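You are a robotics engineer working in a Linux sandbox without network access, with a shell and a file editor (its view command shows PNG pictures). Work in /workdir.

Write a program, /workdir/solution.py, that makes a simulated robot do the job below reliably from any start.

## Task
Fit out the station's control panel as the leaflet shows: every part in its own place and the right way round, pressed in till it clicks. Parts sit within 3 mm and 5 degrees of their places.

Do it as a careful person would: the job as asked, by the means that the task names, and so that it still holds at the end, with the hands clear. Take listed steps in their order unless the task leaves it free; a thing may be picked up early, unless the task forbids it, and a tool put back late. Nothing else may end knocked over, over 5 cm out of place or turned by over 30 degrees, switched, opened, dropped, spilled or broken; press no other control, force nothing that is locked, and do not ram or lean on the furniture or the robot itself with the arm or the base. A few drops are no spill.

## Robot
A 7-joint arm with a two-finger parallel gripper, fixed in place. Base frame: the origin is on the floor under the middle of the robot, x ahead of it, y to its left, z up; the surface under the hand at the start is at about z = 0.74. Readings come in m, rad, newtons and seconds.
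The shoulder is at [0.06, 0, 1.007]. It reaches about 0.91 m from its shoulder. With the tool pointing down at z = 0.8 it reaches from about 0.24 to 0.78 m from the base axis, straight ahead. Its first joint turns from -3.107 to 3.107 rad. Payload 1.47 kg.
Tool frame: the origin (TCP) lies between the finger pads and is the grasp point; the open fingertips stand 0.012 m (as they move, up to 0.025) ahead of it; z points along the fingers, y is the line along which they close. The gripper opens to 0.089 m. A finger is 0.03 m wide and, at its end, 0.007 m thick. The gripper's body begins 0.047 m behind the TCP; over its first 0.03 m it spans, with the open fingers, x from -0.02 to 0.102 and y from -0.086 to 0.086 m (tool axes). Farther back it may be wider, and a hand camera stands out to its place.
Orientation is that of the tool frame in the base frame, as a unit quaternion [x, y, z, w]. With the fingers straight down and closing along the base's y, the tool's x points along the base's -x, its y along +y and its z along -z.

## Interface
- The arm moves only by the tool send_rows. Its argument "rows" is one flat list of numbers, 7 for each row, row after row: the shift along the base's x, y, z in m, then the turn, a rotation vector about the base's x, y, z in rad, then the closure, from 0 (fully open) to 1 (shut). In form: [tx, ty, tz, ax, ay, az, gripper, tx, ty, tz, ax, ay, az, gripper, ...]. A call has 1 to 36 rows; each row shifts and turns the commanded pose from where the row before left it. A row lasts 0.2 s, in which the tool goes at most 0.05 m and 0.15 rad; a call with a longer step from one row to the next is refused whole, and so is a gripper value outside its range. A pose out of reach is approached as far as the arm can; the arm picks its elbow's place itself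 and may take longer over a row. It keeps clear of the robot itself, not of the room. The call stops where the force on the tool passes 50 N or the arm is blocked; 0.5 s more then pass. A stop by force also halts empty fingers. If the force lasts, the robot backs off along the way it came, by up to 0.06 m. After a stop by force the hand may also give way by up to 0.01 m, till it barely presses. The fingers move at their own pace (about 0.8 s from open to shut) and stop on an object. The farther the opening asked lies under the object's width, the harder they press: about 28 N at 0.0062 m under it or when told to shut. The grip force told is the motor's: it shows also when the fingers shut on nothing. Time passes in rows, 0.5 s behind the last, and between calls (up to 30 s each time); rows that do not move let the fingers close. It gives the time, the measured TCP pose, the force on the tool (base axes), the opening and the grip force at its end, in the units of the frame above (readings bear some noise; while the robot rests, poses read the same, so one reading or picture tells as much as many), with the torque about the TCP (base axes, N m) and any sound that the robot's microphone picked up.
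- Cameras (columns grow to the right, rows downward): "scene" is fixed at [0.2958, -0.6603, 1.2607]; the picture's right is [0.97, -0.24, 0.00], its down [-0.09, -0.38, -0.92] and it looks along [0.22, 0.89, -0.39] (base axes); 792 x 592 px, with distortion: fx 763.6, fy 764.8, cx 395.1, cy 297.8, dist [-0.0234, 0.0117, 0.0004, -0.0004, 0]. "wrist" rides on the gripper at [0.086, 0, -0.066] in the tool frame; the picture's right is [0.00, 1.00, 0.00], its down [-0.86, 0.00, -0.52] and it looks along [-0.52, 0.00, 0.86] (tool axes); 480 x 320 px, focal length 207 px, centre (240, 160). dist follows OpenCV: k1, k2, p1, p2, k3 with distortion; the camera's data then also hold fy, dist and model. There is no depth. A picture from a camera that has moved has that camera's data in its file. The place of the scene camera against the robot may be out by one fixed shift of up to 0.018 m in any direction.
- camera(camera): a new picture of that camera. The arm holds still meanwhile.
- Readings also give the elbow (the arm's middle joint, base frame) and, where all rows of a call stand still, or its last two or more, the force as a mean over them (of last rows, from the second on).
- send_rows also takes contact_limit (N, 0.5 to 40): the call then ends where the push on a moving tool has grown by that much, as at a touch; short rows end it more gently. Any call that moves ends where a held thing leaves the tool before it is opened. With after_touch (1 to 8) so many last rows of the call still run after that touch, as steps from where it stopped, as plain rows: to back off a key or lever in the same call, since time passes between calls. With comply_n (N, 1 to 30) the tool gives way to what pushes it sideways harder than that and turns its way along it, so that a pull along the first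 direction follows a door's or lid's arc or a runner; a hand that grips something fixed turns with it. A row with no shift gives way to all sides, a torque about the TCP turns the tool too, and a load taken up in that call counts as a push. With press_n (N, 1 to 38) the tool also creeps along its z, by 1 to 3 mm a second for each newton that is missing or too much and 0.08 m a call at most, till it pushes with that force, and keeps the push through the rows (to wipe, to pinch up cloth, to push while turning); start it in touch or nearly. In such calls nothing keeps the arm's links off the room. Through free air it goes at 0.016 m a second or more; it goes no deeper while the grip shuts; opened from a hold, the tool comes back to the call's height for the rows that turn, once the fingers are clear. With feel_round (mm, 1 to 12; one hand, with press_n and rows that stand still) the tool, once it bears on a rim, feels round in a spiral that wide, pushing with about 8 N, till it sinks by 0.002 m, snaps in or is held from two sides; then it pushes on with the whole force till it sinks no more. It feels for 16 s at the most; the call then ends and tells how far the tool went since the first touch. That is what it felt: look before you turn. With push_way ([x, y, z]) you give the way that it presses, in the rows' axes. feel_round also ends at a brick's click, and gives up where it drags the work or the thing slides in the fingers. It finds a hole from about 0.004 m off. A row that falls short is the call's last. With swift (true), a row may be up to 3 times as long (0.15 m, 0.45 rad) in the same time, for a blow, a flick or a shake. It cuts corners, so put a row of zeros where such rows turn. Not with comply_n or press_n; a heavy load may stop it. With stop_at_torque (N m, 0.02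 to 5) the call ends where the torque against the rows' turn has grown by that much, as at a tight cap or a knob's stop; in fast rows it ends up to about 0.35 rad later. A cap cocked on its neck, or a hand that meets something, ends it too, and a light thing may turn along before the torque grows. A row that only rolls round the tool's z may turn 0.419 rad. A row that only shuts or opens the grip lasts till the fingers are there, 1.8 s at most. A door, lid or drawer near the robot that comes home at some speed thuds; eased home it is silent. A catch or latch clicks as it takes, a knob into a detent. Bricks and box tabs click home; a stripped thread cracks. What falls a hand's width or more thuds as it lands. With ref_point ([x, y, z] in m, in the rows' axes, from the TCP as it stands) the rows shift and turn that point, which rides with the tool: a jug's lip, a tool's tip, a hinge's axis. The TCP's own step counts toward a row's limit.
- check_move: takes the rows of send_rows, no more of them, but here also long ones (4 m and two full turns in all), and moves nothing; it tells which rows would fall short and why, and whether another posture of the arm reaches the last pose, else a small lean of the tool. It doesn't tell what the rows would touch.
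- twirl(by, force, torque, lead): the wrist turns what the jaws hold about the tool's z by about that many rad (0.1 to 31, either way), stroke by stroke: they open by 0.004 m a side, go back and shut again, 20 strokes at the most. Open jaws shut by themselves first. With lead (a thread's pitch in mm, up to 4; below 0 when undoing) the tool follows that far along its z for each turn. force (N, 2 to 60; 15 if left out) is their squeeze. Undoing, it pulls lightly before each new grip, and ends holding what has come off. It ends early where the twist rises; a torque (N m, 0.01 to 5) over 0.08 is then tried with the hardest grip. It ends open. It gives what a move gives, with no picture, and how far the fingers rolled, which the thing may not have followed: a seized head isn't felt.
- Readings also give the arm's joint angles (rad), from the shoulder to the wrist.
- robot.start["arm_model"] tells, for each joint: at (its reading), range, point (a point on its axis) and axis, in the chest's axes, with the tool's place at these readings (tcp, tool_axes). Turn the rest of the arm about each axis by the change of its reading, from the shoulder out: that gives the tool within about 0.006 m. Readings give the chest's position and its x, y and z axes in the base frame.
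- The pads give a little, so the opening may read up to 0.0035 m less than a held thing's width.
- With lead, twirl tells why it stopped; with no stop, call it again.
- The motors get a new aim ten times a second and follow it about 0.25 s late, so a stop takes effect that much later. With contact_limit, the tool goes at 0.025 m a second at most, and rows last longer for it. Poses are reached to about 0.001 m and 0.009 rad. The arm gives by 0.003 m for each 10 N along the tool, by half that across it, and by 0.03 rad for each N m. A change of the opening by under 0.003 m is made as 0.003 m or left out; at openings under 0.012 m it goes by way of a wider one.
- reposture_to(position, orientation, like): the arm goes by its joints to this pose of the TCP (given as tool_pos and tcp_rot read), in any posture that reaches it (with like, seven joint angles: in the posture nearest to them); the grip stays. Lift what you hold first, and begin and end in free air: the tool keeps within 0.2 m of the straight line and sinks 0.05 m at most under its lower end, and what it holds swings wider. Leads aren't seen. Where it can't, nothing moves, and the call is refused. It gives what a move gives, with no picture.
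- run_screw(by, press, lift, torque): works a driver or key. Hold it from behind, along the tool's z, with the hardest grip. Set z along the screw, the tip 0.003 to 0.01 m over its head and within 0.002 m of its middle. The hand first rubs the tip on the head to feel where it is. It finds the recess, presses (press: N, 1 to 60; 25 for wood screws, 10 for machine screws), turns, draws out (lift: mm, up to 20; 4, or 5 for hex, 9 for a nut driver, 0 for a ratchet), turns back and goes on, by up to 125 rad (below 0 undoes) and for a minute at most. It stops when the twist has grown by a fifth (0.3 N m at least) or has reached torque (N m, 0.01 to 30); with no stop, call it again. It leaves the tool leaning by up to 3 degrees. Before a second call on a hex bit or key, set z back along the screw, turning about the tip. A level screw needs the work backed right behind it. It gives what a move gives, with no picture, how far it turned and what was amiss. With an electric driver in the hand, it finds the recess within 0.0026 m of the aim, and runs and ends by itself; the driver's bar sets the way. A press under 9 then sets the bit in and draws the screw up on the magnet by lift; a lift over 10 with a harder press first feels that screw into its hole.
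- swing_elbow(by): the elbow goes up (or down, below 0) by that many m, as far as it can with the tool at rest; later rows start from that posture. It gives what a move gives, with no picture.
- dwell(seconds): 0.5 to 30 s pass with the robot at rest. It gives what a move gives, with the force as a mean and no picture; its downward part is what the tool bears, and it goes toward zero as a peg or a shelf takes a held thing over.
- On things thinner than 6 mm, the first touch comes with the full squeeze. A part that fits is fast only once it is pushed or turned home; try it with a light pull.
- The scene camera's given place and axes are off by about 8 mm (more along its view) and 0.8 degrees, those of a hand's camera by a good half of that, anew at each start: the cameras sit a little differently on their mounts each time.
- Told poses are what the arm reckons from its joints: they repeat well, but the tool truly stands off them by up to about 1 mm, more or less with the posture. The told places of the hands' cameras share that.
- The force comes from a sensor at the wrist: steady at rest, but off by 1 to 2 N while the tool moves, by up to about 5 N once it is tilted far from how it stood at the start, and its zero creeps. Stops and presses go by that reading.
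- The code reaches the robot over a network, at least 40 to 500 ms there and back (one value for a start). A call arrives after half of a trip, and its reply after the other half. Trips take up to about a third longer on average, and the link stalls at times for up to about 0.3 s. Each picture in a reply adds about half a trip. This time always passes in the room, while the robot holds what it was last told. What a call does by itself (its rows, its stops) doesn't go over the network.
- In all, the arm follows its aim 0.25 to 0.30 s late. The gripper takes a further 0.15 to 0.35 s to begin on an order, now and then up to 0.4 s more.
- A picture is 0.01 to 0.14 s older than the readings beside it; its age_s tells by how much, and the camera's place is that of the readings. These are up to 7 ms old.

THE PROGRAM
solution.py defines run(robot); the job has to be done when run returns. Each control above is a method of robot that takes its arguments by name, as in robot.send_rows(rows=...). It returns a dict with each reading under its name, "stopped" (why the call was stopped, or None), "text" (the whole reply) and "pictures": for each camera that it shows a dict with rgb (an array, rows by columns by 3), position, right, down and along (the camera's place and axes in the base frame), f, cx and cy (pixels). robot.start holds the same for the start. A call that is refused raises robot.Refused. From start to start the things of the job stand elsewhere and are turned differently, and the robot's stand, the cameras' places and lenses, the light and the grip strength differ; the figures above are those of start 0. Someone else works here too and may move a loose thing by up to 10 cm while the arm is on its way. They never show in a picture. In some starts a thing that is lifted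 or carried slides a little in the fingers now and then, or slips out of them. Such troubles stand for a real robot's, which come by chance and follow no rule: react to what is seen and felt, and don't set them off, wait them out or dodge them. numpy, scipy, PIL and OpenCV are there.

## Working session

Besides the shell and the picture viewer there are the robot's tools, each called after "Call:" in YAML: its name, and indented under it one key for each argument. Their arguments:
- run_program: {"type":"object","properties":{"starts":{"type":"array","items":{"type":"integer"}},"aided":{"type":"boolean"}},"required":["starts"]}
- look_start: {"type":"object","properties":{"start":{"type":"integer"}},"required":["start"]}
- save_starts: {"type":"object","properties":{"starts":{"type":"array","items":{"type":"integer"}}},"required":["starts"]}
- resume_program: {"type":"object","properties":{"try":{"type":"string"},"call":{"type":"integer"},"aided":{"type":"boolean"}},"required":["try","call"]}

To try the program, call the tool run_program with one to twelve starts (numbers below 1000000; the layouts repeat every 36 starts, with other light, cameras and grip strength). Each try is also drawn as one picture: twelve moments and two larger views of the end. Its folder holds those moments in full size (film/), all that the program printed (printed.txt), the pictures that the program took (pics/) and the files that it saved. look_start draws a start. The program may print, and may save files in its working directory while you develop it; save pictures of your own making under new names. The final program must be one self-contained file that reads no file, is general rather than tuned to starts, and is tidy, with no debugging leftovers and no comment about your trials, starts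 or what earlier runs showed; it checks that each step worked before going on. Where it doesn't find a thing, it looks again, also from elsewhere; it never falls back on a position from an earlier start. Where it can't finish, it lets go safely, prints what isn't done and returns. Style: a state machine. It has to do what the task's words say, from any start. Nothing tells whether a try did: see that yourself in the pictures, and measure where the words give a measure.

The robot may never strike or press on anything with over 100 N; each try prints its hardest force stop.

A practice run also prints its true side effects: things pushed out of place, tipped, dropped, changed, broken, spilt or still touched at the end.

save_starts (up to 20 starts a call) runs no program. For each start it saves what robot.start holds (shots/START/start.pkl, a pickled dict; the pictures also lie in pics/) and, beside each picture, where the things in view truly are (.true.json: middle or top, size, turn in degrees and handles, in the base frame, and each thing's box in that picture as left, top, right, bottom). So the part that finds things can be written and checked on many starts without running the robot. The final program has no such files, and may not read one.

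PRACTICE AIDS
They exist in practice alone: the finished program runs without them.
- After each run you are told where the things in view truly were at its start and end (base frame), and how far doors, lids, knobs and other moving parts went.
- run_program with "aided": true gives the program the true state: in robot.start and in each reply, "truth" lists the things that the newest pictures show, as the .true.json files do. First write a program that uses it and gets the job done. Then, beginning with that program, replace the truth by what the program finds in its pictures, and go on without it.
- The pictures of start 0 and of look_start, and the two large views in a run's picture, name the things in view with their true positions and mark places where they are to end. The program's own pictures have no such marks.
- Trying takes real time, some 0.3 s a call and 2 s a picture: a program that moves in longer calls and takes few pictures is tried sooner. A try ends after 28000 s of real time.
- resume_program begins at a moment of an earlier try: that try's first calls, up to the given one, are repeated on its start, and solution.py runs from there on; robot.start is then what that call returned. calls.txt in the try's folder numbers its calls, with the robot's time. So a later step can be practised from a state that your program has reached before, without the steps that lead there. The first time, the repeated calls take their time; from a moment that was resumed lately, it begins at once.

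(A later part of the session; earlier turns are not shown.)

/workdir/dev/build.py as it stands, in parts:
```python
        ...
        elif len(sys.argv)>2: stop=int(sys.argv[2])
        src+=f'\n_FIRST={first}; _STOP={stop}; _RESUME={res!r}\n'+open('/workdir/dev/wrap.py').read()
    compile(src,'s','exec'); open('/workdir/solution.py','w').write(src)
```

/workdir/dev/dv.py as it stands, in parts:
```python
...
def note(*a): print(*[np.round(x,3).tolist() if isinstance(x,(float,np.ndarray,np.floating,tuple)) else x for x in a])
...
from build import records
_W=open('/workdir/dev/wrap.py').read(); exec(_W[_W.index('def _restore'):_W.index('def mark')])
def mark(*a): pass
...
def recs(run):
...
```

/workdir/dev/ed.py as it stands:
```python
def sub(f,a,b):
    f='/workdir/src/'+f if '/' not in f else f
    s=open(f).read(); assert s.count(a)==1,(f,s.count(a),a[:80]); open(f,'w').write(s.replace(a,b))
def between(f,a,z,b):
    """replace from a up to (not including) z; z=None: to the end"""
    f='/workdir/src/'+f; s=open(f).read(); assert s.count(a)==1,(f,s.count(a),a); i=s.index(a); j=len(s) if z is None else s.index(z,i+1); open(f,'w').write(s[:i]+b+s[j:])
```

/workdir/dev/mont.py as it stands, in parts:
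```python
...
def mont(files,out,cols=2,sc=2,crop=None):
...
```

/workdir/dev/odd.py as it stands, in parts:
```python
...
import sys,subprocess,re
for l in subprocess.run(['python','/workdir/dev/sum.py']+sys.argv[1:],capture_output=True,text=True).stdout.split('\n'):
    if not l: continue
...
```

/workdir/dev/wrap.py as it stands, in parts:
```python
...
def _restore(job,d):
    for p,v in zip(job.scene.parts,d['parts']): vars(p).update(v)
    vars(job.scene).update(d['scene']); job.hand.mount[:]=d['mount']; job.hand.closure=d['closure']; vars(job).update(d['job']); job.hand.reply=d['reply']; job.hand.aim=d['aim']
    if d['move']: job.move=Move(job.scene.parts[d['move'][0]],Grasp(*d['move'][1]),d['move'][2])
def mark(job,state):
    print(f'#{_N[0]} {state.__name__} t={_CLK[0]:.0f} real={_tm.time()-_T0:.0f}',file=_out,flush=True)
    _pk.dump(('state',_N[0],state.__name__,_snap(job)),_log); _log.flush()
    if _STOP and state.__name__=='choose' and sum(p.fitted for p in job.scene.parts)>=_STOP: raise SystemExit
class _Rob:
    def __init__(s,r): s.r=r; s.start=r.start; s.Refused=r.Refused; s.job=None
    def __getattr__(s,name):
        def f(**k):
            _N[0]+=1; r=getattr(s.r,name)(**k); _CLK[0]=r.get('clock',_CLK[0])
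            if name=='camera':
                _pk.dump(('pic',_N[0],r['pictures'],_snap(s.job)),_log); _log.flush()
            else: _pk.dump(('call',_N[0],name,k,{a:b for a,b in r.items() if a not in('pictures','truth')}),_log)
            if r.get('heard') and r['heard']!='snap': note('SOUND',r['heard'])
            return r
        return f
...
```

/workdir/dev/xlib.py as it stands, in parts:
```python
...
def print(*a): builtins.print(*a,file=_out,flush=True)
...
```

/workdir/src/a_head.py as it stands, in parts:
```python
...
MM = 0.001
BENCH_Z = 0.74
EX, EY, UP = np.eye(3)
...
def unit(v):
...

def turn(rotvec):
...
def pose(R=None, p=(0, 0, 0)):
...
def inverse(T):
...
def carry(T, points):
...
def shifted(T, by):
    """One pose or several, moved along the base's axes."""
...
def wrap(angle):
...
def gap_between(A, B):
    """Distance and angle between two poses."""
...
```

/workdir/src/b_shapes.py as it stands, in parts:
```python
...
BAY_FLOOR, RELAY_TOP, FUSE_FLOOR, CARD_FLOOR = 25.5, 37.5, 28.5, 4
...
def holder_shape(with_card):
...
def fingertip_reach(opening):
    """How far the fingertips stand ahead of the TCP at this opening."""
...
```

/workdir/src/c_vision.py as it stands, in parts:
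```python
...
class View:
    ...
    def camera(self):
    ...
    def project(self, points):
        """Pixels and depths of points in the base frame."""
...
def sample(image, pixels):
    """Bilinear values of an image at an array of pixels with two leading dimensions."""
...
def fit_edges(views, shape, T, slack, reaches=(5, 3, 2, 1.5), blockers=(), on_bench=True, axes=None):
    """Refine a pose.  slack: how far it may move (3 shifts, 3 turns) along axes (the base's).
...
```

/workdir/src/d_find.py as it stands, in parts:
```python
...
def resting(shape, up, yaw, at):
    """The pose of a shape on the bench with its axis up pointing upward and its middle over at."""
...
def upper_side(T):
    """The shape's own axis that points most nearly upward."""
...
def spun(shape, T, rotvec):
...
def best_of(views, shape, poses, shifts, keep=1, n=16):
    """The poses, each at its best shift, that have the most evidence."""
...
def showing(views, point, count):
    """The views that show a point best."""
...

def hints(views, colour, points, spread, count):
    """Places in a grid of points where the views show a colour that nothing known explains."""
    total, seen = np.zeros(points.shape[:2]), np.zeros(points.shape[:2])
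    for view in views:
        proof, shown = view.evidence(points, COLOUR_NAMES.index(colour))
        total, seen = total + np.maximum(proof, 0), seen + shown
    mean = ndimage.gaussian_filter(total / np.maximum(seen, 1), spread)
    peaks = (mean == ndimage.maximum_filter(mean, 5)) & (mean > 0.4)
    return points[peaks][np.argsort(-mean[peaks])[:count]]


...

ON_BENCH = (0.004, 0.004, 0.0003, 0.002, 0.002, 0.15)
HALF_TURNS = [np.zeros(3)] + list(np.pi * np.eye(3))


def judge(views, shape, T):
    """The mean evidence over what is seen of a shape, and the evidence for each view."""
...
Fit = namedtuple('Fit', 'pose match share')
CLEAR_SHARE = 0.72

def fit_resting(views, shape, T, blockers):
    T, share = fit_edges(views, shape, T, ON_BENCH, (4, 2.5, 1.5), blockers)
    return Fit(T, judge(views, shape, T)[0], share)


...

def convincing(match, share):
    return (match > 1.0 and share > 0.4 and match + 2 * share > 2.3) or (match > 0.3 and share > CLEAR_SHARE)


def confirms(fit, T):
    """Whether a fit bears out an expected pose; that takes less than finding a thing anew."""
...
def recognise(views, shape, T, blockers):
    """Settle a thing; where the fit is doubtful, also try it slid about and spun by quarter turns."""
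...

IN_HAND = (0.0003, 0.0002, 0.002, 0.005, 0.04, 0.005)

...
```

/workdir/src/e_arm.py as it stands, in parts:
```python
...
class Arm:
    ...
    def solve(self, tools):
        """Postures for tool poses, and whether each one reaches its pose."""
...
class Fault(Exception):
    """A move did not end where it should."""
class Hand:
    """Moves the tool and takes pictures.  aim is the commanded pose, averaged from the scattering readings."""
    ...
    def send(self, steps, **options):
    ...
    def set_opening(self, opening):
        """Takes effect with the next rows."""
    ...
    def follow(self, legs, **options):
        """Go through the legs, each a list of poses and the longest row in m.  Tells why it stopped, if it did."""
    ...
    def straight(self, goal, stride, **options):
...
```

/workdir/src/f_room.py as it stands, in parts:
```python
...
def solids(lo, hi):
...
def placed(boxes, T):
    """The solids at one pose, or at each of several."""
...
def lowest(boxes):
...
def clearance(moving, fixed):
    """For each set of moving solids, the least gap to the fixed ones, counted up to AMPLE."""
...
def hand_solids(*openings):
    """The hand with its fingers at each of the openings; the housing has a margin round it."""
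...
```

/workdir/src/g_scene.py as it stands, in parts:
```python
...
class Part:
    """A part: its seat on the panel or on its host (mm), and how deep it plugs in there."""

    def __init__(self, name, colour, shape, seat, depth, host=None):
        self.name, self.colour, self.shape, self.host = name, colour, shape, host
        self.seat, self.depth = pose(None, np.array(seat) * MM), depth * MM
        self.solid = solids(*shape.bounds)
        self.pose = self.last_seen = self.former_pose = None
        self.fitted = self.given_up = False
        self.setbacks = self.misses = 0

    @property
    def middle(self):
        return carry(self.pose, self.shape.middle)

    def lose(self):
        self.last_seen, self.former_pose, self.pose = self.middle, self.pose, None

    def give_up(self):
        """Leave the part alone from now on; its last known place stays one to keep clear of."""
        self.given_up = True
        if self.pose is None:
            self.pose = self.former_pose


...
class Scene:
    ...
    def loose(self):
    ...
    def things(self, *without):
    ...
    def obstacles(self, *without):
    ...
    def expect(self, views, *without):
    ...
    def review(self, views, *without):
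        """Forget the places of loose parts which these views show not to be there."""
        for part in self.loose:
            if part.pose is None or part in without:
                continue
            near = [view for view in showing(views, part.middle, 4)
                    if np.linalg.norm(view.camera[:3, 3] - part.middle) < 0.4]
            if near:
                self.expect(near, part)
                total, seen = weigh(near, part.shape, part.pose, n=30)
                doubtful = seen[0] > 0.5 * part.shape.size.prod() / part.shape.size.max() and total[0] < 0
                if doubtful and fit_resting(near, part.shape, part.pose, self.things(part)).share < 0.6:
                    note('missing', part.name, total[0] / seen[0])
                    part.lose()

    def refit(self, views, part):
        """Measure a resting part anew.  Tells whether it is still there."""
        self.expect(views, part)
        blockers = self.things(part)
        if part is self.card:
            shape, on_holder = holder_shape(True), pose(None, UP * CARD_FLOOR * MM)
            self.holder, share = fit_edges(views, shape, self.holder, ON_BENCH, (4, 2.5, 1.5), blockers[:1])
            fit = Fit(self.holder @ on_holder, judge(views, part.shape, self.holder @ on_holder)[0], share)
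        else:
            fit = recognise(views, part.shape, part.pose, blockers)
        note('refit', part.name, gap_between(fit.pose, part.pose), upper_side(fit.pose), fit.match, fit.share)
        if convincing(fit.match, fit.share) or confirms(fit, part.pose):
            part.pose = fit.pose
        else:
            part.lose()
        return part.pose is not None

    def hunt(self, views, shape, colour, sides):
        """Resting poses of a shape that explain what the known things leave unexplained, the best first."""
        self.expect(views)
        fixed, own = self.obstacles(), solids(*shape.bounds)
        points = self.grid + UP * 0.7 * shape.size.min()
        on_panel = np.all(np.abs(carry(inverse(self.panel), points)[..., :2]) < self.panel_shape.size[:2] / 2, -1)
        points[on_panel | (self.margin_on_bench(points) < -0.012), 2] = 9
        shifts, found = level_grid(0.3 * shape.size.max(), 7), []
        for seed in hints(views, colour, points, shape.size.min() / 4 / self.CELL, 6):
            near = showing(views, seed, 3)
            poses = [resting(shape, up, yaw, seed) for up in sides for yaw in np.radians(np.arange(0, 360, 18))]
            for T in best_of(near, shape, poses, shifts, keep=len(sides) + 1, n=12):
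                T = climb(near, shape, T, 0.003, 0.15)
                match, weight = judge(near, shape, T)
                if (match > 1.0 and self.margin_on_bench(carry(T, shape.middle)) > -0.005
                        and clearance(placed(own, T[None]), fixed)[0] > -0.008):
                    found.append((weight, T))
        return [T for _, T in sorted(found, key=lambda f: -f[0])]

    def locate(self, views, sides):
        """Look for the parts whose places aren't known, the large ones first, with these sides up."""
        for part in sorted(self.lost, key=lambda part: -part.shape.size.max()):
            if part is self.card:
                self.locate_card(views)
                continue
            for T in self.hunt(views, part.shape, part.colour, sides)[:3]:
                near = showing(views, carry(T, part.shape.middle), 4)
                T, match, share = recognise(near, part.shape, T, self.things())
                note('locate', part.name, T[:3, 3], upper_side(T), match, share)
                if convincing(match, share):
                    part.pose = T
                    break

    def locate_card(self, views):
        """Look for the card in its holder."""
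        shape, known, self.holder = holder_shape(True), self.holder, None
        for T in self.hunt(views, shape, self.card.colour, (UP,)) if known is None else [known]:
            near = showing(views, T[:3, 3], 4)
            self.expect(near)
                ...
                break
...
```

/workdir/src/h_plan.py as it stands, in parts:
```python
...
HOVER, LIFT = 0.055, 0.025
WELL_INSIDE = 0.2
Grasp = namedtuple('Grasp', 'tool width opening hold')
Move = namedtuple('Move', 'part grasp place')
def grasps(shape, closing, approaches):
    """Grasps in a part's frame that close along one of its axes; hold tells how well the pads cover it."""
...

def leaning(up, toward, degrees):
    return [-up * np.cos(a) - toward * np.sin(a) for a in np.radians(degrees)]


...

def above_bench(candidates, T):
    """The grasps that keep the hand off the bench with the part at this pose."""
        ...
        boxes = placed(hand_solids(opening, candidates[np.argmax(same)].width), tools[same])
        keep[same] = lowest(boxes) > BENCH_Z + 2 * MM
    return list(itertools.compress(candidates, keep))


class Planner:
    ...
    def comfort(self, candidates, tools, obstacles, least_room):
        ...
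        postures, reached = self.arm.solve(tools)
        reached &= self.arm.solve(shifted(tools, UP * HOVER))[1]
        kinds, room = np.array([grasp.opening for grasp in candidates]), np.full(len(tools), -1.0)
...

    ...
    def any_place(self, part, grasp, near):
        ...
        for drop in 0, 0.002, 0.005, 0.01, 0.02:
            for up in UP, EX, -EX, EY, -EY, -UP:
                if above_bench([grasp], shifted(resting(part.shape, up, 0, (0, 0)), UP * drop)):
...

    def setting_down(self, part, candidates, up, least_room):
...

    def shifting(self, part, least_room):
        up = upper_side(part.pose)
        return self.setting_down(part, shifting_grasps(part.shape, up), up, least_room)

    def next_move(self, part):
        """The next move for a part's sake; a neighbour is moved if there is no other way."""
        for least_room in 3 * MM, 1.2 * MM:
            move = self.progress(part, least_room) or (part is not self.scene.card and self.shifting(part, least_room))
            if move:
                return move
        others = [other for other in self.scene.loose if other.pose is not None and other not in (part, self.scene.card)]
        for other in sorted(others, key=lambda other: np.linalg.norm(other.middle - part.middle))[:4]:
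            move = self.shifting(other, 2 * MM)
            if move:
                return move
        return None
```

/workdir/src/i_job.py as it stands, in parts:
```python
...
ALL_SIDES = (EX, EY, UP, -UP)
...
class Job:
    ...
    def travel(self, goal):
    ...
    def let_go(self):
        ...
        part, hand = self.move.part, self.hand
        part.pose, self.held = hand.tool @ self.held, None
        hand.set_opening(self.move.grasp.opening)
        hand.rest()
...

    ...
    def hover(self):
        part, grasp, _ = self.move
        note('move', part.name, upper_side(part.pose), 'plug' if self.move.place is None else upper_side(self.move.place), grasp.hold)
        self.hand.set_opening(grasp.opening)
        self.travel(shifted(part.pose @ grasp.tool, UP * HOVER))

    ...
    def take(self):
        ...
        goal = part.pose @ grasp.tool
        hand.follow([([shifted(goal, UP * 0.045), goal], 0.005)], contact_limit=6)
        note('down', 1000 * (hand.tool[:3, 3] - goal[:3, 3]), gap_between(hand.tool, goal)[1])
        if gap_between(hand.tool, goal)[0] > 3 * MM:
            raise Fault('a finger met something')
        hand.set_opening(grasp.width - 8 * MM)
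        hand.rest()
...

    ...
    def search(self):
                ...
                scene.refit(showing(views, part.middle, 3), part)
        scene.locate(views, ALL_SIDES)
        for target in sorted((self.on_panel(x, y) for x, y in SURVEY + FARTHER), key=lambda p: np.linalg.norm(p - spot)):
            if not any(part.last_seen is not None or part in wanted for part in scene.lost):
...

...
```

View /workdir/v/a.png

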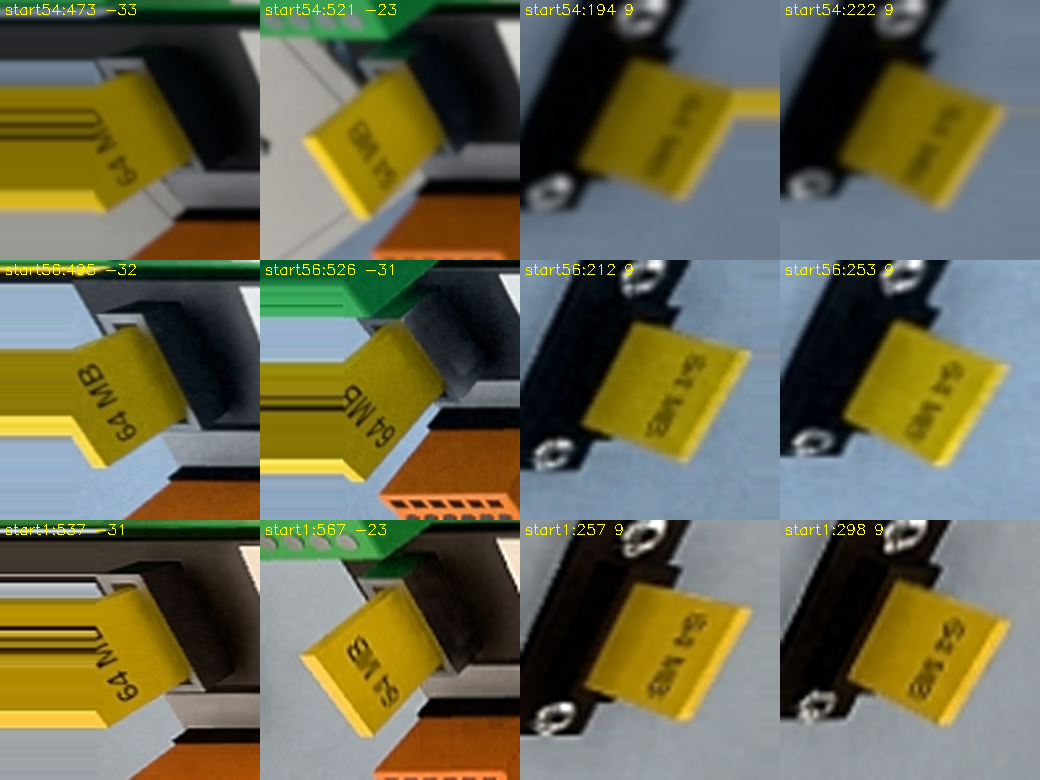

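```bash
cd /workdir && cp -r src dev/src_v1 && python - <<'E'
import sys; sys.path.insert(0,'dev')
from ed import sub,between
# ---- finding
sub('d_find.py',"total, seen = np.zeros(points.shape[:2]), np.zeros(points.shape[:2])","total, seen = np.zeros((2, *points.shape[:-1]))")
sub('d_find.py',"def hints(views, colour, points, spread, count):","def hints(views, colour, points, spread, count, witnesses=1):")
sub('d_find.py',"total / np.maximum(seen, 1), spread)","total / np.maximum(seen, witnesses), spread)")
sub('d_find.py',"""ON_BENCH = (0.004, 0.004, 0.0003, 0.002, 0.002, 0.15)
""","""ON_BENCH = (0.004, 0.004, 0.0003, 0.002, 0.002, 0.15)
ANYHOW = (0.002, 0.002, 0.002, 0.08, 0.08, 0.08)
ATTITUDES = Rotation.random(600, random_state=0).as_matrix()
""")
between('d_find.py',"def fit_resting(","def convincing(",'''def fit_part(views, shape, T, blockers, slack):
    T, share = fit_edges(views, shape, T, slack, (4, 2.5, 1.5), blockers)
    return Fit(T, judge(views, shape, T)[0], share)


def settle(views, shape, T, blockers, slack=ON_BENCH):
    """Fit a thing each of the four ways round that fill the same box; in doubt, the given way wins."""
    fits = [fit_part(views, shape, spun(shape, T, T[:3, :3] @ half_turn), blockers, slack) for half_turn in HALF_TURNS]
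    note('   ways', [round(f.share, 2) for f in fits]) if len(views) == 1 and max(f.share for f in fits[1:]) > fits[0].share else None
    return max(fits, key=lambda fit: fit.share + 0.1 * fit.match + 0.05 * (fit is fits[0])
               + 0.04 * (fit.pose[2, :3] @ T[2, :3] > 0))


''')
sub('d_find.py','''IN_HAND = (''','''def tumble(views, shape, middle, blockers):
    """Fit a thing that may lie at any height and tilt, with its middle near a point."""
    cube, turns = np.indices((3, 3, 3)).reshape(3, -1).T - 1.0, np.vstack([np.zeros(3), np.eye(3), -np.eye(3)])
    poses, fits = [pose(R, middle - R @ shape.middle) for R in ATTITUDES], []
    for T in best_of(views, shape, poses, cube * 0.15 * shape.size.max(), keep=6, n=13):
        T = best_of(views, shape, [spun(shape, T, T[:3, :3] @ half_turn) for half_turn in HALF_TURNS], cube * 0.003, n=24)[0]
        for scale in 1, 1, 0.6, 0.4, 0.25:
            T = best_of(views, shape, [spun(shape, T, 0.17 * scale * t) for t in turns], cube * 0.003 * scale, n=24)[0]
        fits.append(fit_part(views, shape, T, blockers, ANYHOW))
    return settle(views, shape, max(fits, key=lambda fit: fit.share + 0.15 * fit.match).pose, blockers, ANYHOW)


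def print_uppermost(views, shape, T):
    """A card's pose, turned end for end if need be, so that its print is at its top end."""
    band = np.array([[(x, 0, z) for x in np.arange(-8, 8.1, 0.5)] for z in np.arange(4, 11, 0.5)]) * MM
    inks = np.zeros(2)
    for view, k in itertools.product(views, range(2)):
        shade = sample(view.image, view.project(carry(T, shape.middle + band * (1, -1)[k]))[0])[..., 0]
        inks[k] += np.percentile(shade, 75) - np.percentile(shade, 10)
    note('ink', inks)
    return T if inks[0] >= inks[1] else spun(shape, T, T[:3, 1] * np.pi)


IN_HAND = (''')
E
python - <<'E'
import sys; sys.path.insert(0,'/workdir/dev')
from ed import sub,between
# ---- scene
sub('g_scene.py','''    """A part: its seat on the panel or on its host (mm), and how deep it plugs in there."""
''','''    """A part: its seat on the panel or on its host (mm), and how deep it plugs in there.

    A loose part's lie is 'flat' on the bench, 'perched' on or against something, or 'stowed' in its holder.
    """
''')
sub('g_scene.py','''        self.fitted = self.given_up = False
''','''        self.lie, self.fitted, self.given_up = 'flat', False, False
''')
sub('g_scene.py','''    def lose(self):''','''    @property
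    def slack(self):
        return ANYHOW if self.lie == 'perched' else ON_BENCH

    def lose(self):''')
sub('g_scene.py',"fit_resting(near, part.shape, part.pose, self.things(part)).share < 0.6","fit_part(near, part.shape, part.pose, self.things(part), part.slack).share < 0.6")
between('g_scene.py',"    def refit(","    def hunt(",'''    def refit(self, views, part):
        """Measure a loose part anew.  Tells whether it is still there."""
        self.expect(views, part)
        blockers = self.things(part)
        if part.lie == 'stowed':
            shape, on_holder = holder_shape(True), pose(None, UP * CARD_FLOOR * MM)
            self.holder, share = fit_edges(views, shape, self.holder, ON_BENCH, (4, 2.5, 1.5), blockers[:1])
            fit = Fit(self.holder @ on_holder, judge(views, part.shape, self.holder @ on_holder)[0], share)
        elif part.lie == 'perched':
            fit = settle(views, part.shape, part.pose, blockers, ANYHOW)
        else:
            fit = recognise(views, part.shape, part.pose, blockers)
        note('refit', part.name, part.lie, gap_between(fit.pose, part.pose), upper_side(fit.pose), fit.match, fit.share)
        if not convincing(fit.match, fit.share) and not confirms(fit, part.pose):
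            part.lose()
            return False
        lies_open = part is self.card and abs(fit.pose[2, 1]) > 0.5
        part.pose = print_uppermost(views, part.shape, fit.pose) if lies_open else fit.pose
        return True

''')
between('g_scene.py',"    def locate(self","    def locate_card(",'''    def find_flat(self, views, part, sides):
        """A convincing fit of a part that rests on the bench with one of these sides up, or None."""
        for T in self.hunt(views, part.shape, part.colour, sides)[:3]:
            fit = recognise(showing(views, carry(T, part.shape.middle), 4), part.shape, T, self.things())
            note('flat?', part.name, fit.pose[:3, 3], upper_side(fit.pose), fit.match, fit.share)
            if convincing(fit.match, fit.share):
                return fit
        return None

    def find_perched(self, views, part, spot):
        """The best fit of a part that lies on or against something not far from a spot, or None."""
        self.expect(views)
        space = spot + np.moveaxis(np.mgrid[-0.2:0.2:self.CELL, -0.2:0.2:self.CELL, 0.002:0.13:self.CELL], 0, -1)
        fixed, fits = self.obstacles(), []
        for seed in hints(views, part.colour, space, np.median(part.shape.size) / 4 / self.CELL, 3, witnesses=2):
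            near = showing(views, seed, 3)
            if len(near) < 2 or any(fit.share > CLEAR_SHARE for fit in fits):
                continue
            fit = tumble(near, part.shape, seed, self.things())
            own = placed(solids(part.shape.lo[part.shape.bulky], part.shape.hi[part.shape.bulky]), fit.pose)
            support = min(clearance(own[None], fixed)[0], lowest(own) - BENCH_Z)
            note('perched?', part.name, seed, carry(fit.pose, part.shape.middle), fit.pose[2, :3], fit.match, fit.share, support)
            if convincing(fit.match, fit.share) and -0.005 < support < 0.007:
                fits.append(fit)
        return max(fits, key=lambda fit: fit.share, default=None)

    def locate(self, views, sides, spot=None):
        """Look for the lost parts, the large ones first: with these sides up, or lying anyhow round a spot."""
        for part in sorted(self.lost, key=lambda part: -part.shape.size.max()):
            if part is self.card and self.find_in_holder(views):
                continue
            flat = self.find_flat(views, part, sides)
            if flat:
                doubtful, spot_for_it = flat.share < CLEAR_SHARE, flat.pose[:3, 3] * (1, 1, 0) + UP * BENCH_Z
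            else:
                doubtful, spot_for_it = part.last_seen is not None or part is self.loose[0], spot
            perched = spot is not None and doubtful and self.find_perched(views, part, spot_for_it)
            if perched and (not flat or perched.share > flat.share + 0.12):
                part.pose, part.lie = perched.pose, 'perched'
            elif flat:
                part.pose, part.lie = flat.pose, 'flat'

''')
between('g_scene.py',"    def locate_card(",None,'''    def find_in_holder(self, views):
        """Look for the card in its holder, and tell whether it is there."""
        shape, known, self.holder = holder_shape(True), self.holder, None
        for T in self.hunt(views, shape, self.card.colour, (UP,)) if known is None else [known]:
            near = showing(views, T[:3, 3], 4)
            self.expect(near)
            T, share = fit_edges(near, shape, T, ON_BENCH, (3, 2, 1.5), self.things())
            if T[:3, 0] @ self.panel[:3, 0] < 0:
                T = T @ pose(turn(UP * np.pi))
            card = T @ pose(None, UP * CARD_FLOOR * MM)
            note('holder', T[:3, 3], share, judge(near, shape, T), judge(near, self.card.shape, card))
            if convincing(min(judge(near, shape, T)[0], judge(near, self.card.shape, card)[0]), share):
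                known, self.card.pose, self.card.lie = T, card, 'stowed'
                break
        self.holder = known
        return self.card.pose is not None
''')
# ---- planning
sub('h_plan.py',"Grasp = namedtuple('Grasp', 'tool width opening hold')","FOOTING = 2 * MM\nSIDES = (UP, EX, -EX, EY, -EY, -UP)\nGrasp = namedtuple('Grasp', 'tool width opening hold dip', defaults=[0.0])")
between('h_plan.py',"def leaning(","def above_bench(",'''def pinches(shape, up, closing, approaches):
    """Grasps of a card by its edges, with the fingertips dipping till they touch what it lies on."""
    width, out = np.abs(closing) @ shape.size, []
    face = EY * np.sign(up[1])
    for approach, across in itertools.product(approaches, (closing, -closing)):
        R = np.array([np.cross(across, approach), across, approach]).T
        tilt = R[:, 0] @ face
        to_corner = -0.0155 * np.sign(tilt) * R[:, 0] * (abs(tilt) > 0.01)
        corner = shape.middle + 0.6 * (to_corner - face * (to_corner @ face)) + face * (1.1 * FOOTING - shape.size[1] / 2)
        tool = pose(R, corner - to_corner - approach * fingertip_reach(width))
        out += [Grasp(tool, width, width + 2 * gap, bonus - abs(tilt), 1.3 * FOOTING) for gap, bonus in ((0.007, 0.6), (0.0035, 0))]
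    return out


def leaning_grasps(shape, up, closing, toward, degrees):
    """Grasps that come from the part's upper side, leaning by so many degrees toward another side."""
    approaches = [-up * np.cos(a) - toward * np.sin(a) for a in np.radians(degrees)]
    if shape.size[1] < 0.005 and abs(up[1]) > 0.9:
        return pinches(shape, up, closing, approaches)
    return grasps(shape, closing, approaches)


def turning_grasps(shape, up, goal):
    """Grasps with which a part's side goal can be brought to the top."""
    return leaning_grasps(shape, up, np.cross(up, goal), goal, (30, 35, 45, 55, 60))


def shifting_grasps(shape, up):
    """Grasps from above of a part that has this direction of its own pointing upward."""
    out = []
    for closing in np.eye(3)[np.abs(up) < 0.72]:
        top = unit(up - closing * (up @ closing))
        out += leaning_grasps(shape, top, closing, np.cross(top, closing), (0, -20, 20, -35, 35, -50, 50))
    return out


def withdrawn(tools, by):
    """Tool poses raised by so much in the plane of their finger pads."""
    closing = tools[..., :3, 1]
    return shifted(tools, by * unit(UP - closing * closing[..., 2:]))


''')
sub('h_plan.py',"lowest(boxes) > BENCH_Z + 2 * MM","lowest(boxes) > BENCH_Z + FOOTING")
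sub('h_plan.py',"self.arm.solve(shifted(tools, UP * HOVER))[1]","self.arm.solve(withdrawn(tools, HOVER))[1]")
sub('h_plan.py',"for up in UP, EX, -EX, EY, -EY, -UP:","for up in SIDES:")
between('h_plan.py',"    def shifting(",None,'''    def shifting(self, part, least_room):
        """A move that takes a part to a free spot as it lies; a perched one may end with any side up."""
        up = part.pose[2, :3] if part.lie == 'perched' else upper_side(part.pose)
        candidates = shifting_grasps(part.shape, up)
        for goal in sorted(SIDES, key=lambda side: -side @ up)[:5 if part.lie == 'perched' else 1]:
            move = self.setting_down(part, candidates, goal, least_room)
            if move:
                return move
        return None

    def next_move(self, part):
        """The next move for a part's sake; a neighbour is moved if there is no other way."""
        ways = {'flat': (self.progress, self.shifting), 'perched': (self.shifting,), 'stowed': (self.progress,)}
        for least_room, way in itertools.product((3 * MM, 1.2 * MM), ways[part.lie]):
            move = way(part, least_room)
            if move:
                return move
        others = [other for other in self.scene.loose if other.pose is not None and other is not part and other.lie != 'stowed']
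        for other in sorted(others, key=lambda other: np.linalg.norm(other.middle - part.middle))[:4]:
            move = self.shifting(other, 2 * MM)
            if move:
                return move
        return None
''')
# ---- job
sub('i_job.py',"self.travel(shifted(part.pose @ grasp.tool, UP * HOVER))","self.travel(withdrawn(part.pose @ grasp.tool, HOVER))")
sub('i_job.py',"""        hand.follow([([shifted(goal, UP * 0.045), goal], 0.005)], contact_limit=6)
        note('down', 1000 * (hand.tool[:3, 3] - goal[:3, 3]), gap_between(hand.tool, goal)[1])
        if gap_between(hand.tool, goal)[0] > 3 * MM:
            raise Fault('a finger met something')
""","""        hand.follow([([withdrawn(goal, 0.045), goal], 0.005)], contact_limit=6)
        note('down', 1000 * (hand.tool[:3, 3] - goal[:3, 3]), gap_between(hand.tool, goal)[1])
        if gap_between(hand.tool, goal)[0] > 3 * MM:
            raise Fault('a finger met something')
        if grasp.dip:
            hand.straight(withdrawn(goal, -grasp.dip), 0.6 * MM, contact_limit=2.5)
            note('dip', 1000 * (hand.tool[:3, 3] - goal[:3, 3]), hand.reply['stopped'], hand.reply['wrist_force'])
""")
sub('i_job.py',"        part.pose, self.held = hand.tool @ self.held, None\n","        part.pose, part.lie, self.held = hand.tool @ self.held, 'flat', None\n")
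sub('i_job.py',"        scene.locate(views, ALL_SIDES)\n        for target","        scene.locate(views, ALL_SIDES, spot)\n        for target")
sub('i_job.py',"            scene.locate(views, ALL_SIDES)\n","            scene.locate(views, ALL_SIDES, target)\n")
E
grep -n "fit_resting\|locate_card\|leaning(" src/* dev/*.py | head
```

```text
dev/final_v1.py:658:def fit_resting(views, shape, T, blockers):
dev/final_v1.py:665:    fits = [fit_resting(views, shape, spun(shape, T, T[:3, :3] @ half_turn), blockers) for half_turn in HALF_TURNS]
dev/final_v1.py:1167:                if doubtful and fit_resting(near, part.shape, part.pose, self.things(part)).share < 0.6:
dev/final_v1.py:1209:                self.locate_card(views)
dev/final_v1.py:1218:    def locate_card(self, views):
dev/final_v1.py:1263:def leaning(up, toward, degrees):
dev/final_v1.py:1269:    return grasps(shape, np.cross(up, goal), leaning(up, goal, (30, 35, 45, 55, 60)))
dev/final_v1.py:1275:            for grasp in grasps(shape, closing, leaning(up, np.cross(up, closing), (0, -20, 20, -35, 35, -50, 50)))]
```

```bash
cd /workdir && python - <<'E'
import sys; sys.path.insert(0,'/workdir/dev')
from ed import sub,between
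between('d_find.py',"def print_uppermost(","IN_HAND = (",'''def print_uppermost(views, shape, T):
    """A card's pose, turned end for end if the views show its print at the bottom end."""
    band = np.array([[(x, 0, z) for x in np.arange(-8, 8.1, 0.5)] for z in np.arange(4, 11, 0.5)]) * MM
    inks = np.zeros(2)
    for view, k in itertools.product(views, range(2)):
        points = carry(T, shape.middle + band * (1, -1)[k])
        if abs(unit(points[0, 0] - view.camera[:3, 3]) @ T[:3, 1]) > 0.4:
            shade = sample(view.image, view.project(points)[0])[..., 0]
            inks[k] += np.percentile(shade, 75) - np.percentile(shade, 10)
    note('ink', inks)
    return spun(shape, T, T[:3, 1] * np.pi) if inks[1] > 1.3 * inks[0] else T


''')
sub('g_scene.py','''        if not convincing(fit.match, fit.share) and not confirms(fit, part.pose):
            part.lose()
            return False
        lies_open = part is self.card and abs(fit.pose[2, 1]) > 0.5
        part.pose = print_uppermost(views, part.shape, fit.pose) if lies_open else fit.pose
        return True
''','''        if convincing(fit.match, fit.share) or confirms(fit, part.pose):
            self.record(views, part, fit.pose, part.lie)
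        else:
            part.lose()
        return part.pose is not None

    def record(self, views, part, T, lie):
        if part is self.card and lie != 'stowed':
            T = print_uppermost(showing(views, carry(T, part.shape.middle), 3), part.shape, T)
        part.pose, part.lie = T, lie
''')
sub('g_scene.py',"if part is self.card and self.find_in_holder(views):","if part is self.card and (self.find_in_holder(views) or self.holder is None):")
sub('g_scene.py',"part.pose, part.lie = perched.pose, 'perched'","self.record(views, part, perched.pose, 'perched')")
sub('g_scene.py',"part.pose, part.lie = flat.pose, 'flat'","self.record(views, part, flat.pose, 'flat')")
sub('i_job.py',"note('move', part.name, upper_side(part.pose),","note('move', part.name, part.lie, upper_side(part.pose),")
# harness
sub('/workdir/dev/wrap.py',"    for p,v in zip(job.scene.parts,d['parts']): vars(p).update(v)\n","    job.scene.card.lie='stowed'\n    for p,v in zip(job.scene.parts,d['parts']): vars(p).update(v)\n")
sub('/workdir/dev/wrap.py',"def mark(job,state):\n","def mark(job,state):\n    _NOW[:]=job,state.__name__\n")
sub('/workdir/dev/wrap.py',"class _Rob:",'''_NOW=[None,None]; _follow=Hand.follow
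def _follow_or_drop(self,legs,**o):
    job,state=_NOW; k=job.move and job.scene.parts.index(job.move.part)
    if job.held is not None and state=='align' and k in _DROPS and not o and len(legs)>1 and len(legs[-2][0])>3:
        chain=legs[-2][0]; rng=np.random.default_rng([k,_SEED,int(1e4*abs(job.scene.panel[0,3]))])
        at=np.array([carry(inverse(job.scene.panel)@T@job.held,job.move.part.shape.middle) for T in chain])
        over=np.flatnonzero((np.abs(at[:,0])<0.165)&(np.abs(at[:,1])<0.115)) if _DROPS[k]=='p' else np.arange(1,3)
        n=max(1,rng.choice(over)); _DROPS.pop(k)
        _follow(self,legs[:-2]+[(chain[:n],0.035)])
        self.set_opening(job.move.grasp.width+0.01); self.send([np.r_[0,0,0,rng.normal(0,0.04,3).clip(-.08,.08)]]*3)
        note('TEST DROP',job.move.part.name,at[n-1]); raise Fault('test drop')
    return _follow(self,legs,**o)
Hand.follow=_follow_or_drop
class _Rob:''')
sub('/workdir/dev/build.py',"        src+=f'\\n_FIRST={first};","        import os; drops={int(a[:-1]):a[-1] for a in os.environ.get('DROPS','').split()}\n        src+=f'\\n_DROPS={drops}; _SEED={os.environ.get(\"SEED\",0)}; _FIRST={first};")
E
cat > dev/t32.py <<'E'
from dv import *
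import dv
dv.note=lambda *a:None
job=at('018_start54',400,'state'); sc=job.scene; pl=job.planner; c=sc.card; print([p.fitted for p in sc.parts], c.lie)
for up in EY,-EY:
  for yaw in (0,1.3,2.5,4):
    c.pose=resting(c.shape,up,yaw,carry(sc.panel,np.array([0.25,-0.05,0]))); c.lie='flat'
    for k in range(4):
        t=time.time(); m=pl.next_move(c)
        if m is None: print('STUCK'); break
        T=c.pose@m.grasp.tool
        print(m.part.name,upper_side(c.pose),'->',None if m.place is None else upper_side(m.place),'lean',round(np.degrees(np.arccos(-T[2,2]))),'tip low',round(1000*(lowest(placed(hand_solids(m.grasp.width),T))-BENCH_Z),1),m.grasp.dip,round(time.time()-t,1),end=' | ')
        if m.place is None: break
        c.pose=m.place
    print()
E
python dev/t32.py
```

```text
[True, True, True, True, True, True, True, True, True, True, True, False, False, False, False, False, False, False] stowed
memory card [0. 1. 0.] -> [0. 1. 0.] lean 0 tip low 2.2 0.0026000000000000003 0.7 | memory card [0. 1. 0.] -> [0. 0. 1.] lean 55 tip low 2.2 0.0026000000000000003 0.6 | memory card [0. 0. 1.] -> None lean 0 tip low 19.0 0.0 0.2 | 
memory card [0. 1. 0.] -> [0. 1. 0.] lean 20 tip low 2.2 0.0026000000000000003 0.7 | memory card [0. 1. 0.] -> [0. 0. 1.] lean 55 tip low 2.2 0.0026000000000000003 0.5 | memory card [0. 0. 1.] -> None lean 0 tip low 19.0 0.0 0.2 | 
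memory card [0. 1. 0.] -> [0. 1. 0.] lean 35 tip low 2.2 0.0026000000000000003 0.6 | memory card [0. 1. 0.] -> [0. 0. 1.] lean 60 tip low 2.2 0.0026000000000000003 0.6 | memory card [0. 0. 1.] -> None lean 0 tip low 19.0 0.0 0.3 | 
memory card [0. 1. 0.] -> [0. 0. 1.] lean 55 tip low 2.2 0.0026000000000000003 0.6 | memory card [0. 0. 1.] -> None lean 0 tip low 22.0 0.0 0.3 | 
memory card [-0. -1. -0.] -> [-0. -1. -0.] lean 0 tip low 2.2 0.0026000000000000003 0.7 | memory card [-0. -1. -0.] -> [0. 0. 1.] lean 55 tip low 2.2 0.0026000000000000003 0.6 | memory card [0. 0. 1.] -> None lean 0 tip low 19.0 0.0 0.2 | 
memory card [-0. -1. -0.] -> [-0. -1. -0.] lean 20 tip low 2.2 0.0026000000000000003 0.4 | memory card [-0. -1. -0.] -> [0. 0. 1.] lean 55 tip low 2.2 0.0026000000000000003 0.4 | memory card [0. 0. 1.] -> None lean 0 tip low 19.0 0.0 0.1 | 
memory card [-0. -1. -0.] -> [-0. -1. -0.] lean 35 tip low 2.2 0.0026000000000000003 0.4 | memory card [-0. -1. -0.] -> [0. 0. 1.] lean 60 tip low 2.2 0.0026000000000000003 0.4 | memory card [0. 0. 1.] -> None lean 0 tip low 19.0 0.0 0.2 | 
memory card [-0. -1. -0.] -> [0. 0. 1.] lean 55 tip low 2.2 0.0026000000000000003 0.4 | memory card [0. 0. 1.] -> None lean 0 tip low 22.0 0.0 0.2 | 
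```

```bash
cd /workdir && DROPS="0p 1p 2p" python dev/build.py dev 3
```

```text
(no output)
```

Call:
run_program:
  starts: [40]

```text
start 40: the program ran to its end; ended at 927 s after 364 calls; force stops 0; side effects: none; picture: runs/019_start40/film.png
truly, at the start (base frame, m): power module middle [0.21, 0.382, 0.761], turned -137.0 degrees; processor module middle [0.082, 0.643, 0.761], turned 45.0 degrees; input module middle [0.513, 0.552, 0.754], turned 53.0 degrees; output module middle [0.138, 0.495, 0.754], turned -153.0 degrees; analogue module middle [0.299, 0.284, 0.754], turned -130.0 degrees; end module middle [0.232, 0.635, 0.752], turned -36.0 degrees; orange terminal block middle [0.587, 0.262, 0.748], turned -40.0 degrees; green terminal block middle [0.77, 0.251, 0.748], turned -42.0 degrees; red terminal block middle [0.435, 0.164, 0.748], turned -157.0 degrees; blue terminal block middle [0.647, 0.121, 0.748], turned 127.0 degrees; memory card middle [0.385, 0.244, 0.76], turned -45.0 degrees; plug-in relay middle [0.551, 0.141, 0.751], turned 42.0 degrees; plug-in relay middle [0.731, 0.282, 0.751], turned -155.0 degrees; plug-in relay middle [0.471, 0.223, 0.751], turned -155.0 degrees; plug-in relay middle [0.647, 0.196, 0.751], turned 46.0 degrees; purple fuse carrier middle [0.348, 0.327, 0.747], turned 36.0 degrees
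truly, at the end (base frame, m): power module middle [0.399, 0.516, 0.796], turned -45.0 degrees; processor module middle [0.43, 0.485, 0.799], turned -45.0 degrees; input module middle [0.187, 0.611, 0.754], turned -86.0 degrees; output module middle [0.477, 0.437, 0.796], turned -45.0 degrees; analogue module middle [0.299, 0.284, 0.754], turned -130.0 degrees; end module middle [0.223, 0.674, 0.752], turned -59.0 degrees; orange terminal block middle [0.587, 0.262, 0.748], turned -40.0 degrees; green terminal block middle [0.77, 0.251, 0.748], turned -42.0 degrees; red terminal block middle [0.435, 0.164, 0.748], turned -157.0 degrees; blue terminal block middle [0.647, 0.121, 0.748], turned 127.0 degrees; memory card middle [0.385, 0.244, 0.76], turned -45.0 degrees; plug-in relay middle [0.551, 0.141, 0.751], turned 42.0 degrees; plug-in relay middle [0.731, 0.282, 0.751], turned -155.0 degrees; plug-in relay middle [0.471, 0.223, 0.751], turned -155.0 degrees; plug-in relay middle [0.647, 0.196, 0.751], turned 46.0 degrees; purple fuse carrier middle [0.348, 0.327, 0.747], turned 36.0 degrees
```

```bash
cd /workdir; grep -v "travel\|choose t=\| press \| touch \|eased\| seat \| width\| down " runs/019_start40/out.txt | sed -E 's/^ +/ /; s/([0-9]\.[0-9][0-9])[0-9]/\1/g' | cut -c1-190 | sed -n '25,130p'
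```

```text
#39 inspect t=56 real=52
 move power module flat [1 0 0] [0 0 1] 2.36
 ways [0.54 0.45 0.31 0.54]
 ways [0.15 0.2 0.12 0.24]
 refit power module flat [0.00 0.01] [1 0 0] 2.41 0.62
#41 take t=79 real=62
#44 set_down t=86 real=66
 grip 1.22 [-0.43 0.25 -1.07] 1.16 [0.78 0.78 0.48] 
 placed [0.28 -0.06 -0.49] True [0.1 0.4 1]
#50 inspect t=100 real=77
 move power module flat [0 0 1] plug 3.60
 ways [0.5 0.44 0.44 0.71]
 ways [0.19 0.26 0.18 0.37]
 refit power module flat [0.00 0.01] [0 0 1] 2.60 0.71
#52 take t=107 real=81
#55 align t=115 real=86
 TEST DROP power module [-0.13 0.02 0.08]
 FAULT Fault('test drop')
#57 recover t=120 real=90
#59 search t=124 real=93
 flat? power module [0.31 0.60 0.76] [1 0 0] 1.99 0.41
 perched? power module [0.28 0.63 0.74] [0.29 0.64 0.72] [0.98 0.06 -0.16] 2.45 0.42 -0.0329
 perched? power module [0.44 0.69 0.74] [0.46 0.71 0.74] [-0.57 0.18 0.80] 2.10 0.36 -0.0366
 perched? power module [0.28 0.48 0.74] [0.29 0.47 0.73] [-0.05 -0.96 0.26] 0.0612 0.52 -0.0457
#65 inspect t=133 real=112
 move power module flat [1 0 0] [1 0 0] 2.60
 ways [0.18 0.25 0.26 0.17]
 ways [0.26 0.34 0.34 0.31]
 ways [0.22 0.25 0.21 0.22]
 ways [0.14 0.2 0.14 0.19]
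 ways [0.15 0.12 0.17 0.1]
 refit power module flat [0.05 3.04] [1 0 0] 1.71 0.34
#67 search t=151 real=119
 refit end module flat [0.00 0.01] [1 0 0] 2.73 0.82
 flat? power module [0.32 0.60 0.76] [-0 -1 -0] 2.67 0.79
#74 inspect t=163 real=133
 move power module flat [-0 -1 -0] [-0 -1 -0] 2.60
 refit power module flat [0.00 0.00] [-0 -1 -0] 2.63 0.74
#76 take t=174 real=139
#79 set_down t=181 real=142
 grip 0.30 [-0.18 -0.04 -0.11] 0.41 [0.61 0.57 0.34 0.14 0.14 0.14 0.21 0.24 0.23] 
 placed [-0.01 0.12 0.33] True [0.2 0.6 0.1]
#86 inspect t=197 real=156
 move power module flat [-0 -1 -0] [0 0 1] 2.60
 ways [0.43 0.24 0.45 0.28]
 ways [0.65 0.33 0.68 0.33]
 refit power module flat [0.00 0.00] [-0 -1 -0] 1.73 0.68
#89 take t=203 real=161
#92 set_down t=210 real=164
 grip 0.33 [0.11 -0.10 -0.22] -0.27 [0.71 0.72 0.66] 
 placed [0.65 -0.10 -0.02] True [0 0.1 -0.1]
#98 inspect t=225 real=176
 move power module flat [0 0 1] plug 3.60
 ways [0.49 0.41 0.41 0.67]
 ways [0.15 0.24 0.13 0.28]
 refit power module flat [0.00 0.01] [0 0 1] 2.07 0.67
#101 take t=232 real=180
#104 align t=239 real=184
 grip 0.87 [0.30 -0.18 -0.76] 0.93 [0.56 0.49 0.2 0.16 0.1 0.11 0.19 0.18 0.4] 
 grip 0.79 [0.36 -0.14 -0.83] 1.01 [0.56 0.46 0.27 0.13 0.2 0.17 0.16 0.12 0.18] 
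#108 plug t=247 real=192
#113 release t=255 real=199
 verify 1.22
#116 inspect t=259 real=203
 move processor module flat [1 0 0] [0 0 1] 2.60
 ways [0.84 0.36 0.37 0.86]
 refit processor module flat [0.00 0.00] [1 0 0] 2.75 0.84
#119 take t=265 real=207
#122 set_down t=272 real=211
 grip 2.04 [0.17 -0.01 -0.45] -2.23 [0.82 0.29 0.42] 
 placed [-0.02 -0.18 0.88] True [0.9 0.4 0.5]
#128 inspect t=285 real=223
 move processor module flat [0 0 1] plug 3.50
 refit processor module flat [0.00 0.00] [0 0 1] 2.49 0.72
#130 take t=288 real=225
#133 align t=295 real=230
 TEST DROP processor module [-0.09 0.02 0.13]
 FAULT Fault('test drop')
#135 recover t=303 real=237
#137 search t=306 real=239
 flat? processor module [0.20 0.79 0.80] [-0 -0 -1] 0 0
 flat? processor module [0.21 0.80 0.80] [-0 -0 -1] 0 0
 flat? processor module [0.21 0.8 0.80] [-0 -0 -1] 0 0
 perched? processor module [0.53 0.38 0.74] [0.52 0.39 0.73] [0.80 0.59 -0.02] 1.92 0.18 -0.0376
 perched? processor module [0.49 0.53 0.74] [0.48 0.51 0.72] [0.69 -0.69 -0.15] 2.25 0.52 -0.0558
 flat? processor module [0.20 0.79 0.80] [-0 -0 -1] 0 0
 flat? processor module [0.21 0.80 0.80] [-0 -0 -1] 0 0
 flat? processor module [0.21 0.8 0.80] [-0 -0 -1] 0 0
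 perched? processor module [0.53 0.37 0.74] [0.53 0.38 0.72] [-0.93 0.20 -0.3] 2.14 0.42 -0.042
 perched? processor module [0.44 0.49 0.74] [0.44 0.48 0.73] [0.79 -0.55 0.24] 1.21 0.70 -0.031
 perched? processor module [0.50 0.52 0.74] [0.49 0.52 0.72] [-0.97 -0.07 0.21] 2.43 0.49 -0.0449
 flat? processor module [0.20 0.79 0.80] [-0 -0 -1] 0 0
 flat? processor module [0.21 0.80 0.80] [-0 -0 -1] 0 0
 flat? processor module [0.21 0.8 0.80] [-0 -0 -1] 0 0
 perched? processor module [0.24 0.63 0.74] [0.21 0.64 0.72] [0.53 0.06 -0.84] 1.02 0.55 -0.0469
 perched? processor module [0.41 0.48 0.74] [0.43 0.49 0.73] [0.62 -0.75 -0.17] 1.24 0.27 -0.0388
 perched? processor module [0.15 0.51 0.74] [0.13 0.49 0.73] [0.52 -0.21 0.82] 2.09 0.46 -0.0568
 ways [0.19 0.28 0.28 0.14]
 ways [0.1 0.33 0.19 0.17]
 flat? processor module [0.21 0.78 0.76] [1 0 0] 2.34 0.32
 ways [0.27 0.3 0.3 0.29]
 ways [0.11 0.32 0.19 0.19]
 flat? processor module [0.21 0.78 0.76] [1 0 0] 2.29 0.33
 ways [0.27 0.17 0.18 0.36]
 ways [0.27 0.17 0.18 0.36]
 ways [0.28 0.42 0.2 0.39]
```

```bash
cd /workdir && grep -n "^#\|TEST\|missing" runs/019_start40/out.txt | sed -n '/#137/,$p' | cut -d: -f2 | awk '{print $1,$2}' | tr '\n' ' ' | cut -c1-1500; grep camera runs/019_start40/calls.txt | awk '{print $1}' | tr '\n' ' '; cat > dev/raw.py <<'E'
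from dv import *
ims=[]
for a in sys.argv[1:]:
    run,n=a.split(':'); r=[r for r in recs(run) if r[0]=='pic' and r[1]<=int(n)][-1]
    im=np.ascontiguousarray((255*(r[2]['wrist']['rgb']/255)**0.8).astype(np.uint8)[...,::-1]); cv2.putText(im,f'{run}:{r[1]}',(4,14),0,0.45,(0,255,255),1); ims.append(im)
mont(ims,'v/a.png',3,1)
E
rm -f v/a.png; python dev/raw.py 019_start40:{61,63,65,139,141,143}
```

```text
#137 search #157 choose #157 inspect #159 take #162 set_down #168 choose #168 inspect #171 take #174 align #178 plug #183 release #186 choose #186 inspect #189 take #192 set_down #198 choose #198 inspect #200 take #203 set_down #209 choose #209 inspect #211 take #214 align TEST DROP #216 recover #218 search #248 choose #248 search #278 choose #278 search #308 choose #308 inspect #310 take #313 recover #315 search missing output missing end #321 choose #321 inspect #328 take #331 set_down #335 recover #337 put_away #337 set_down #344 choose #344 inspect #347 choose #347 inspect #349 take #352 align #356 plug #361 release #364 choose 
4 6 13 15 22 24 26 28 30 32 34 36 39 41 46 52 61 63 65 67 69 71 74 76 82 89 94 101 106 108 116 119 124 130 139 141 143 145 147 149 151 153 155 157 159 164 171 176 178 186 189 194 200 205 211 220 222 224 226 228 230 232 234 236 238 240 242 244 246 248 250 252 254 256 258 260 262 264 266 268 270 272 274 276 278 280 282 284 286 288 290 292 294 296 298 300 302 304 306 308 310 317 319 321 328 334 340 347 349 354 356 364 
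```

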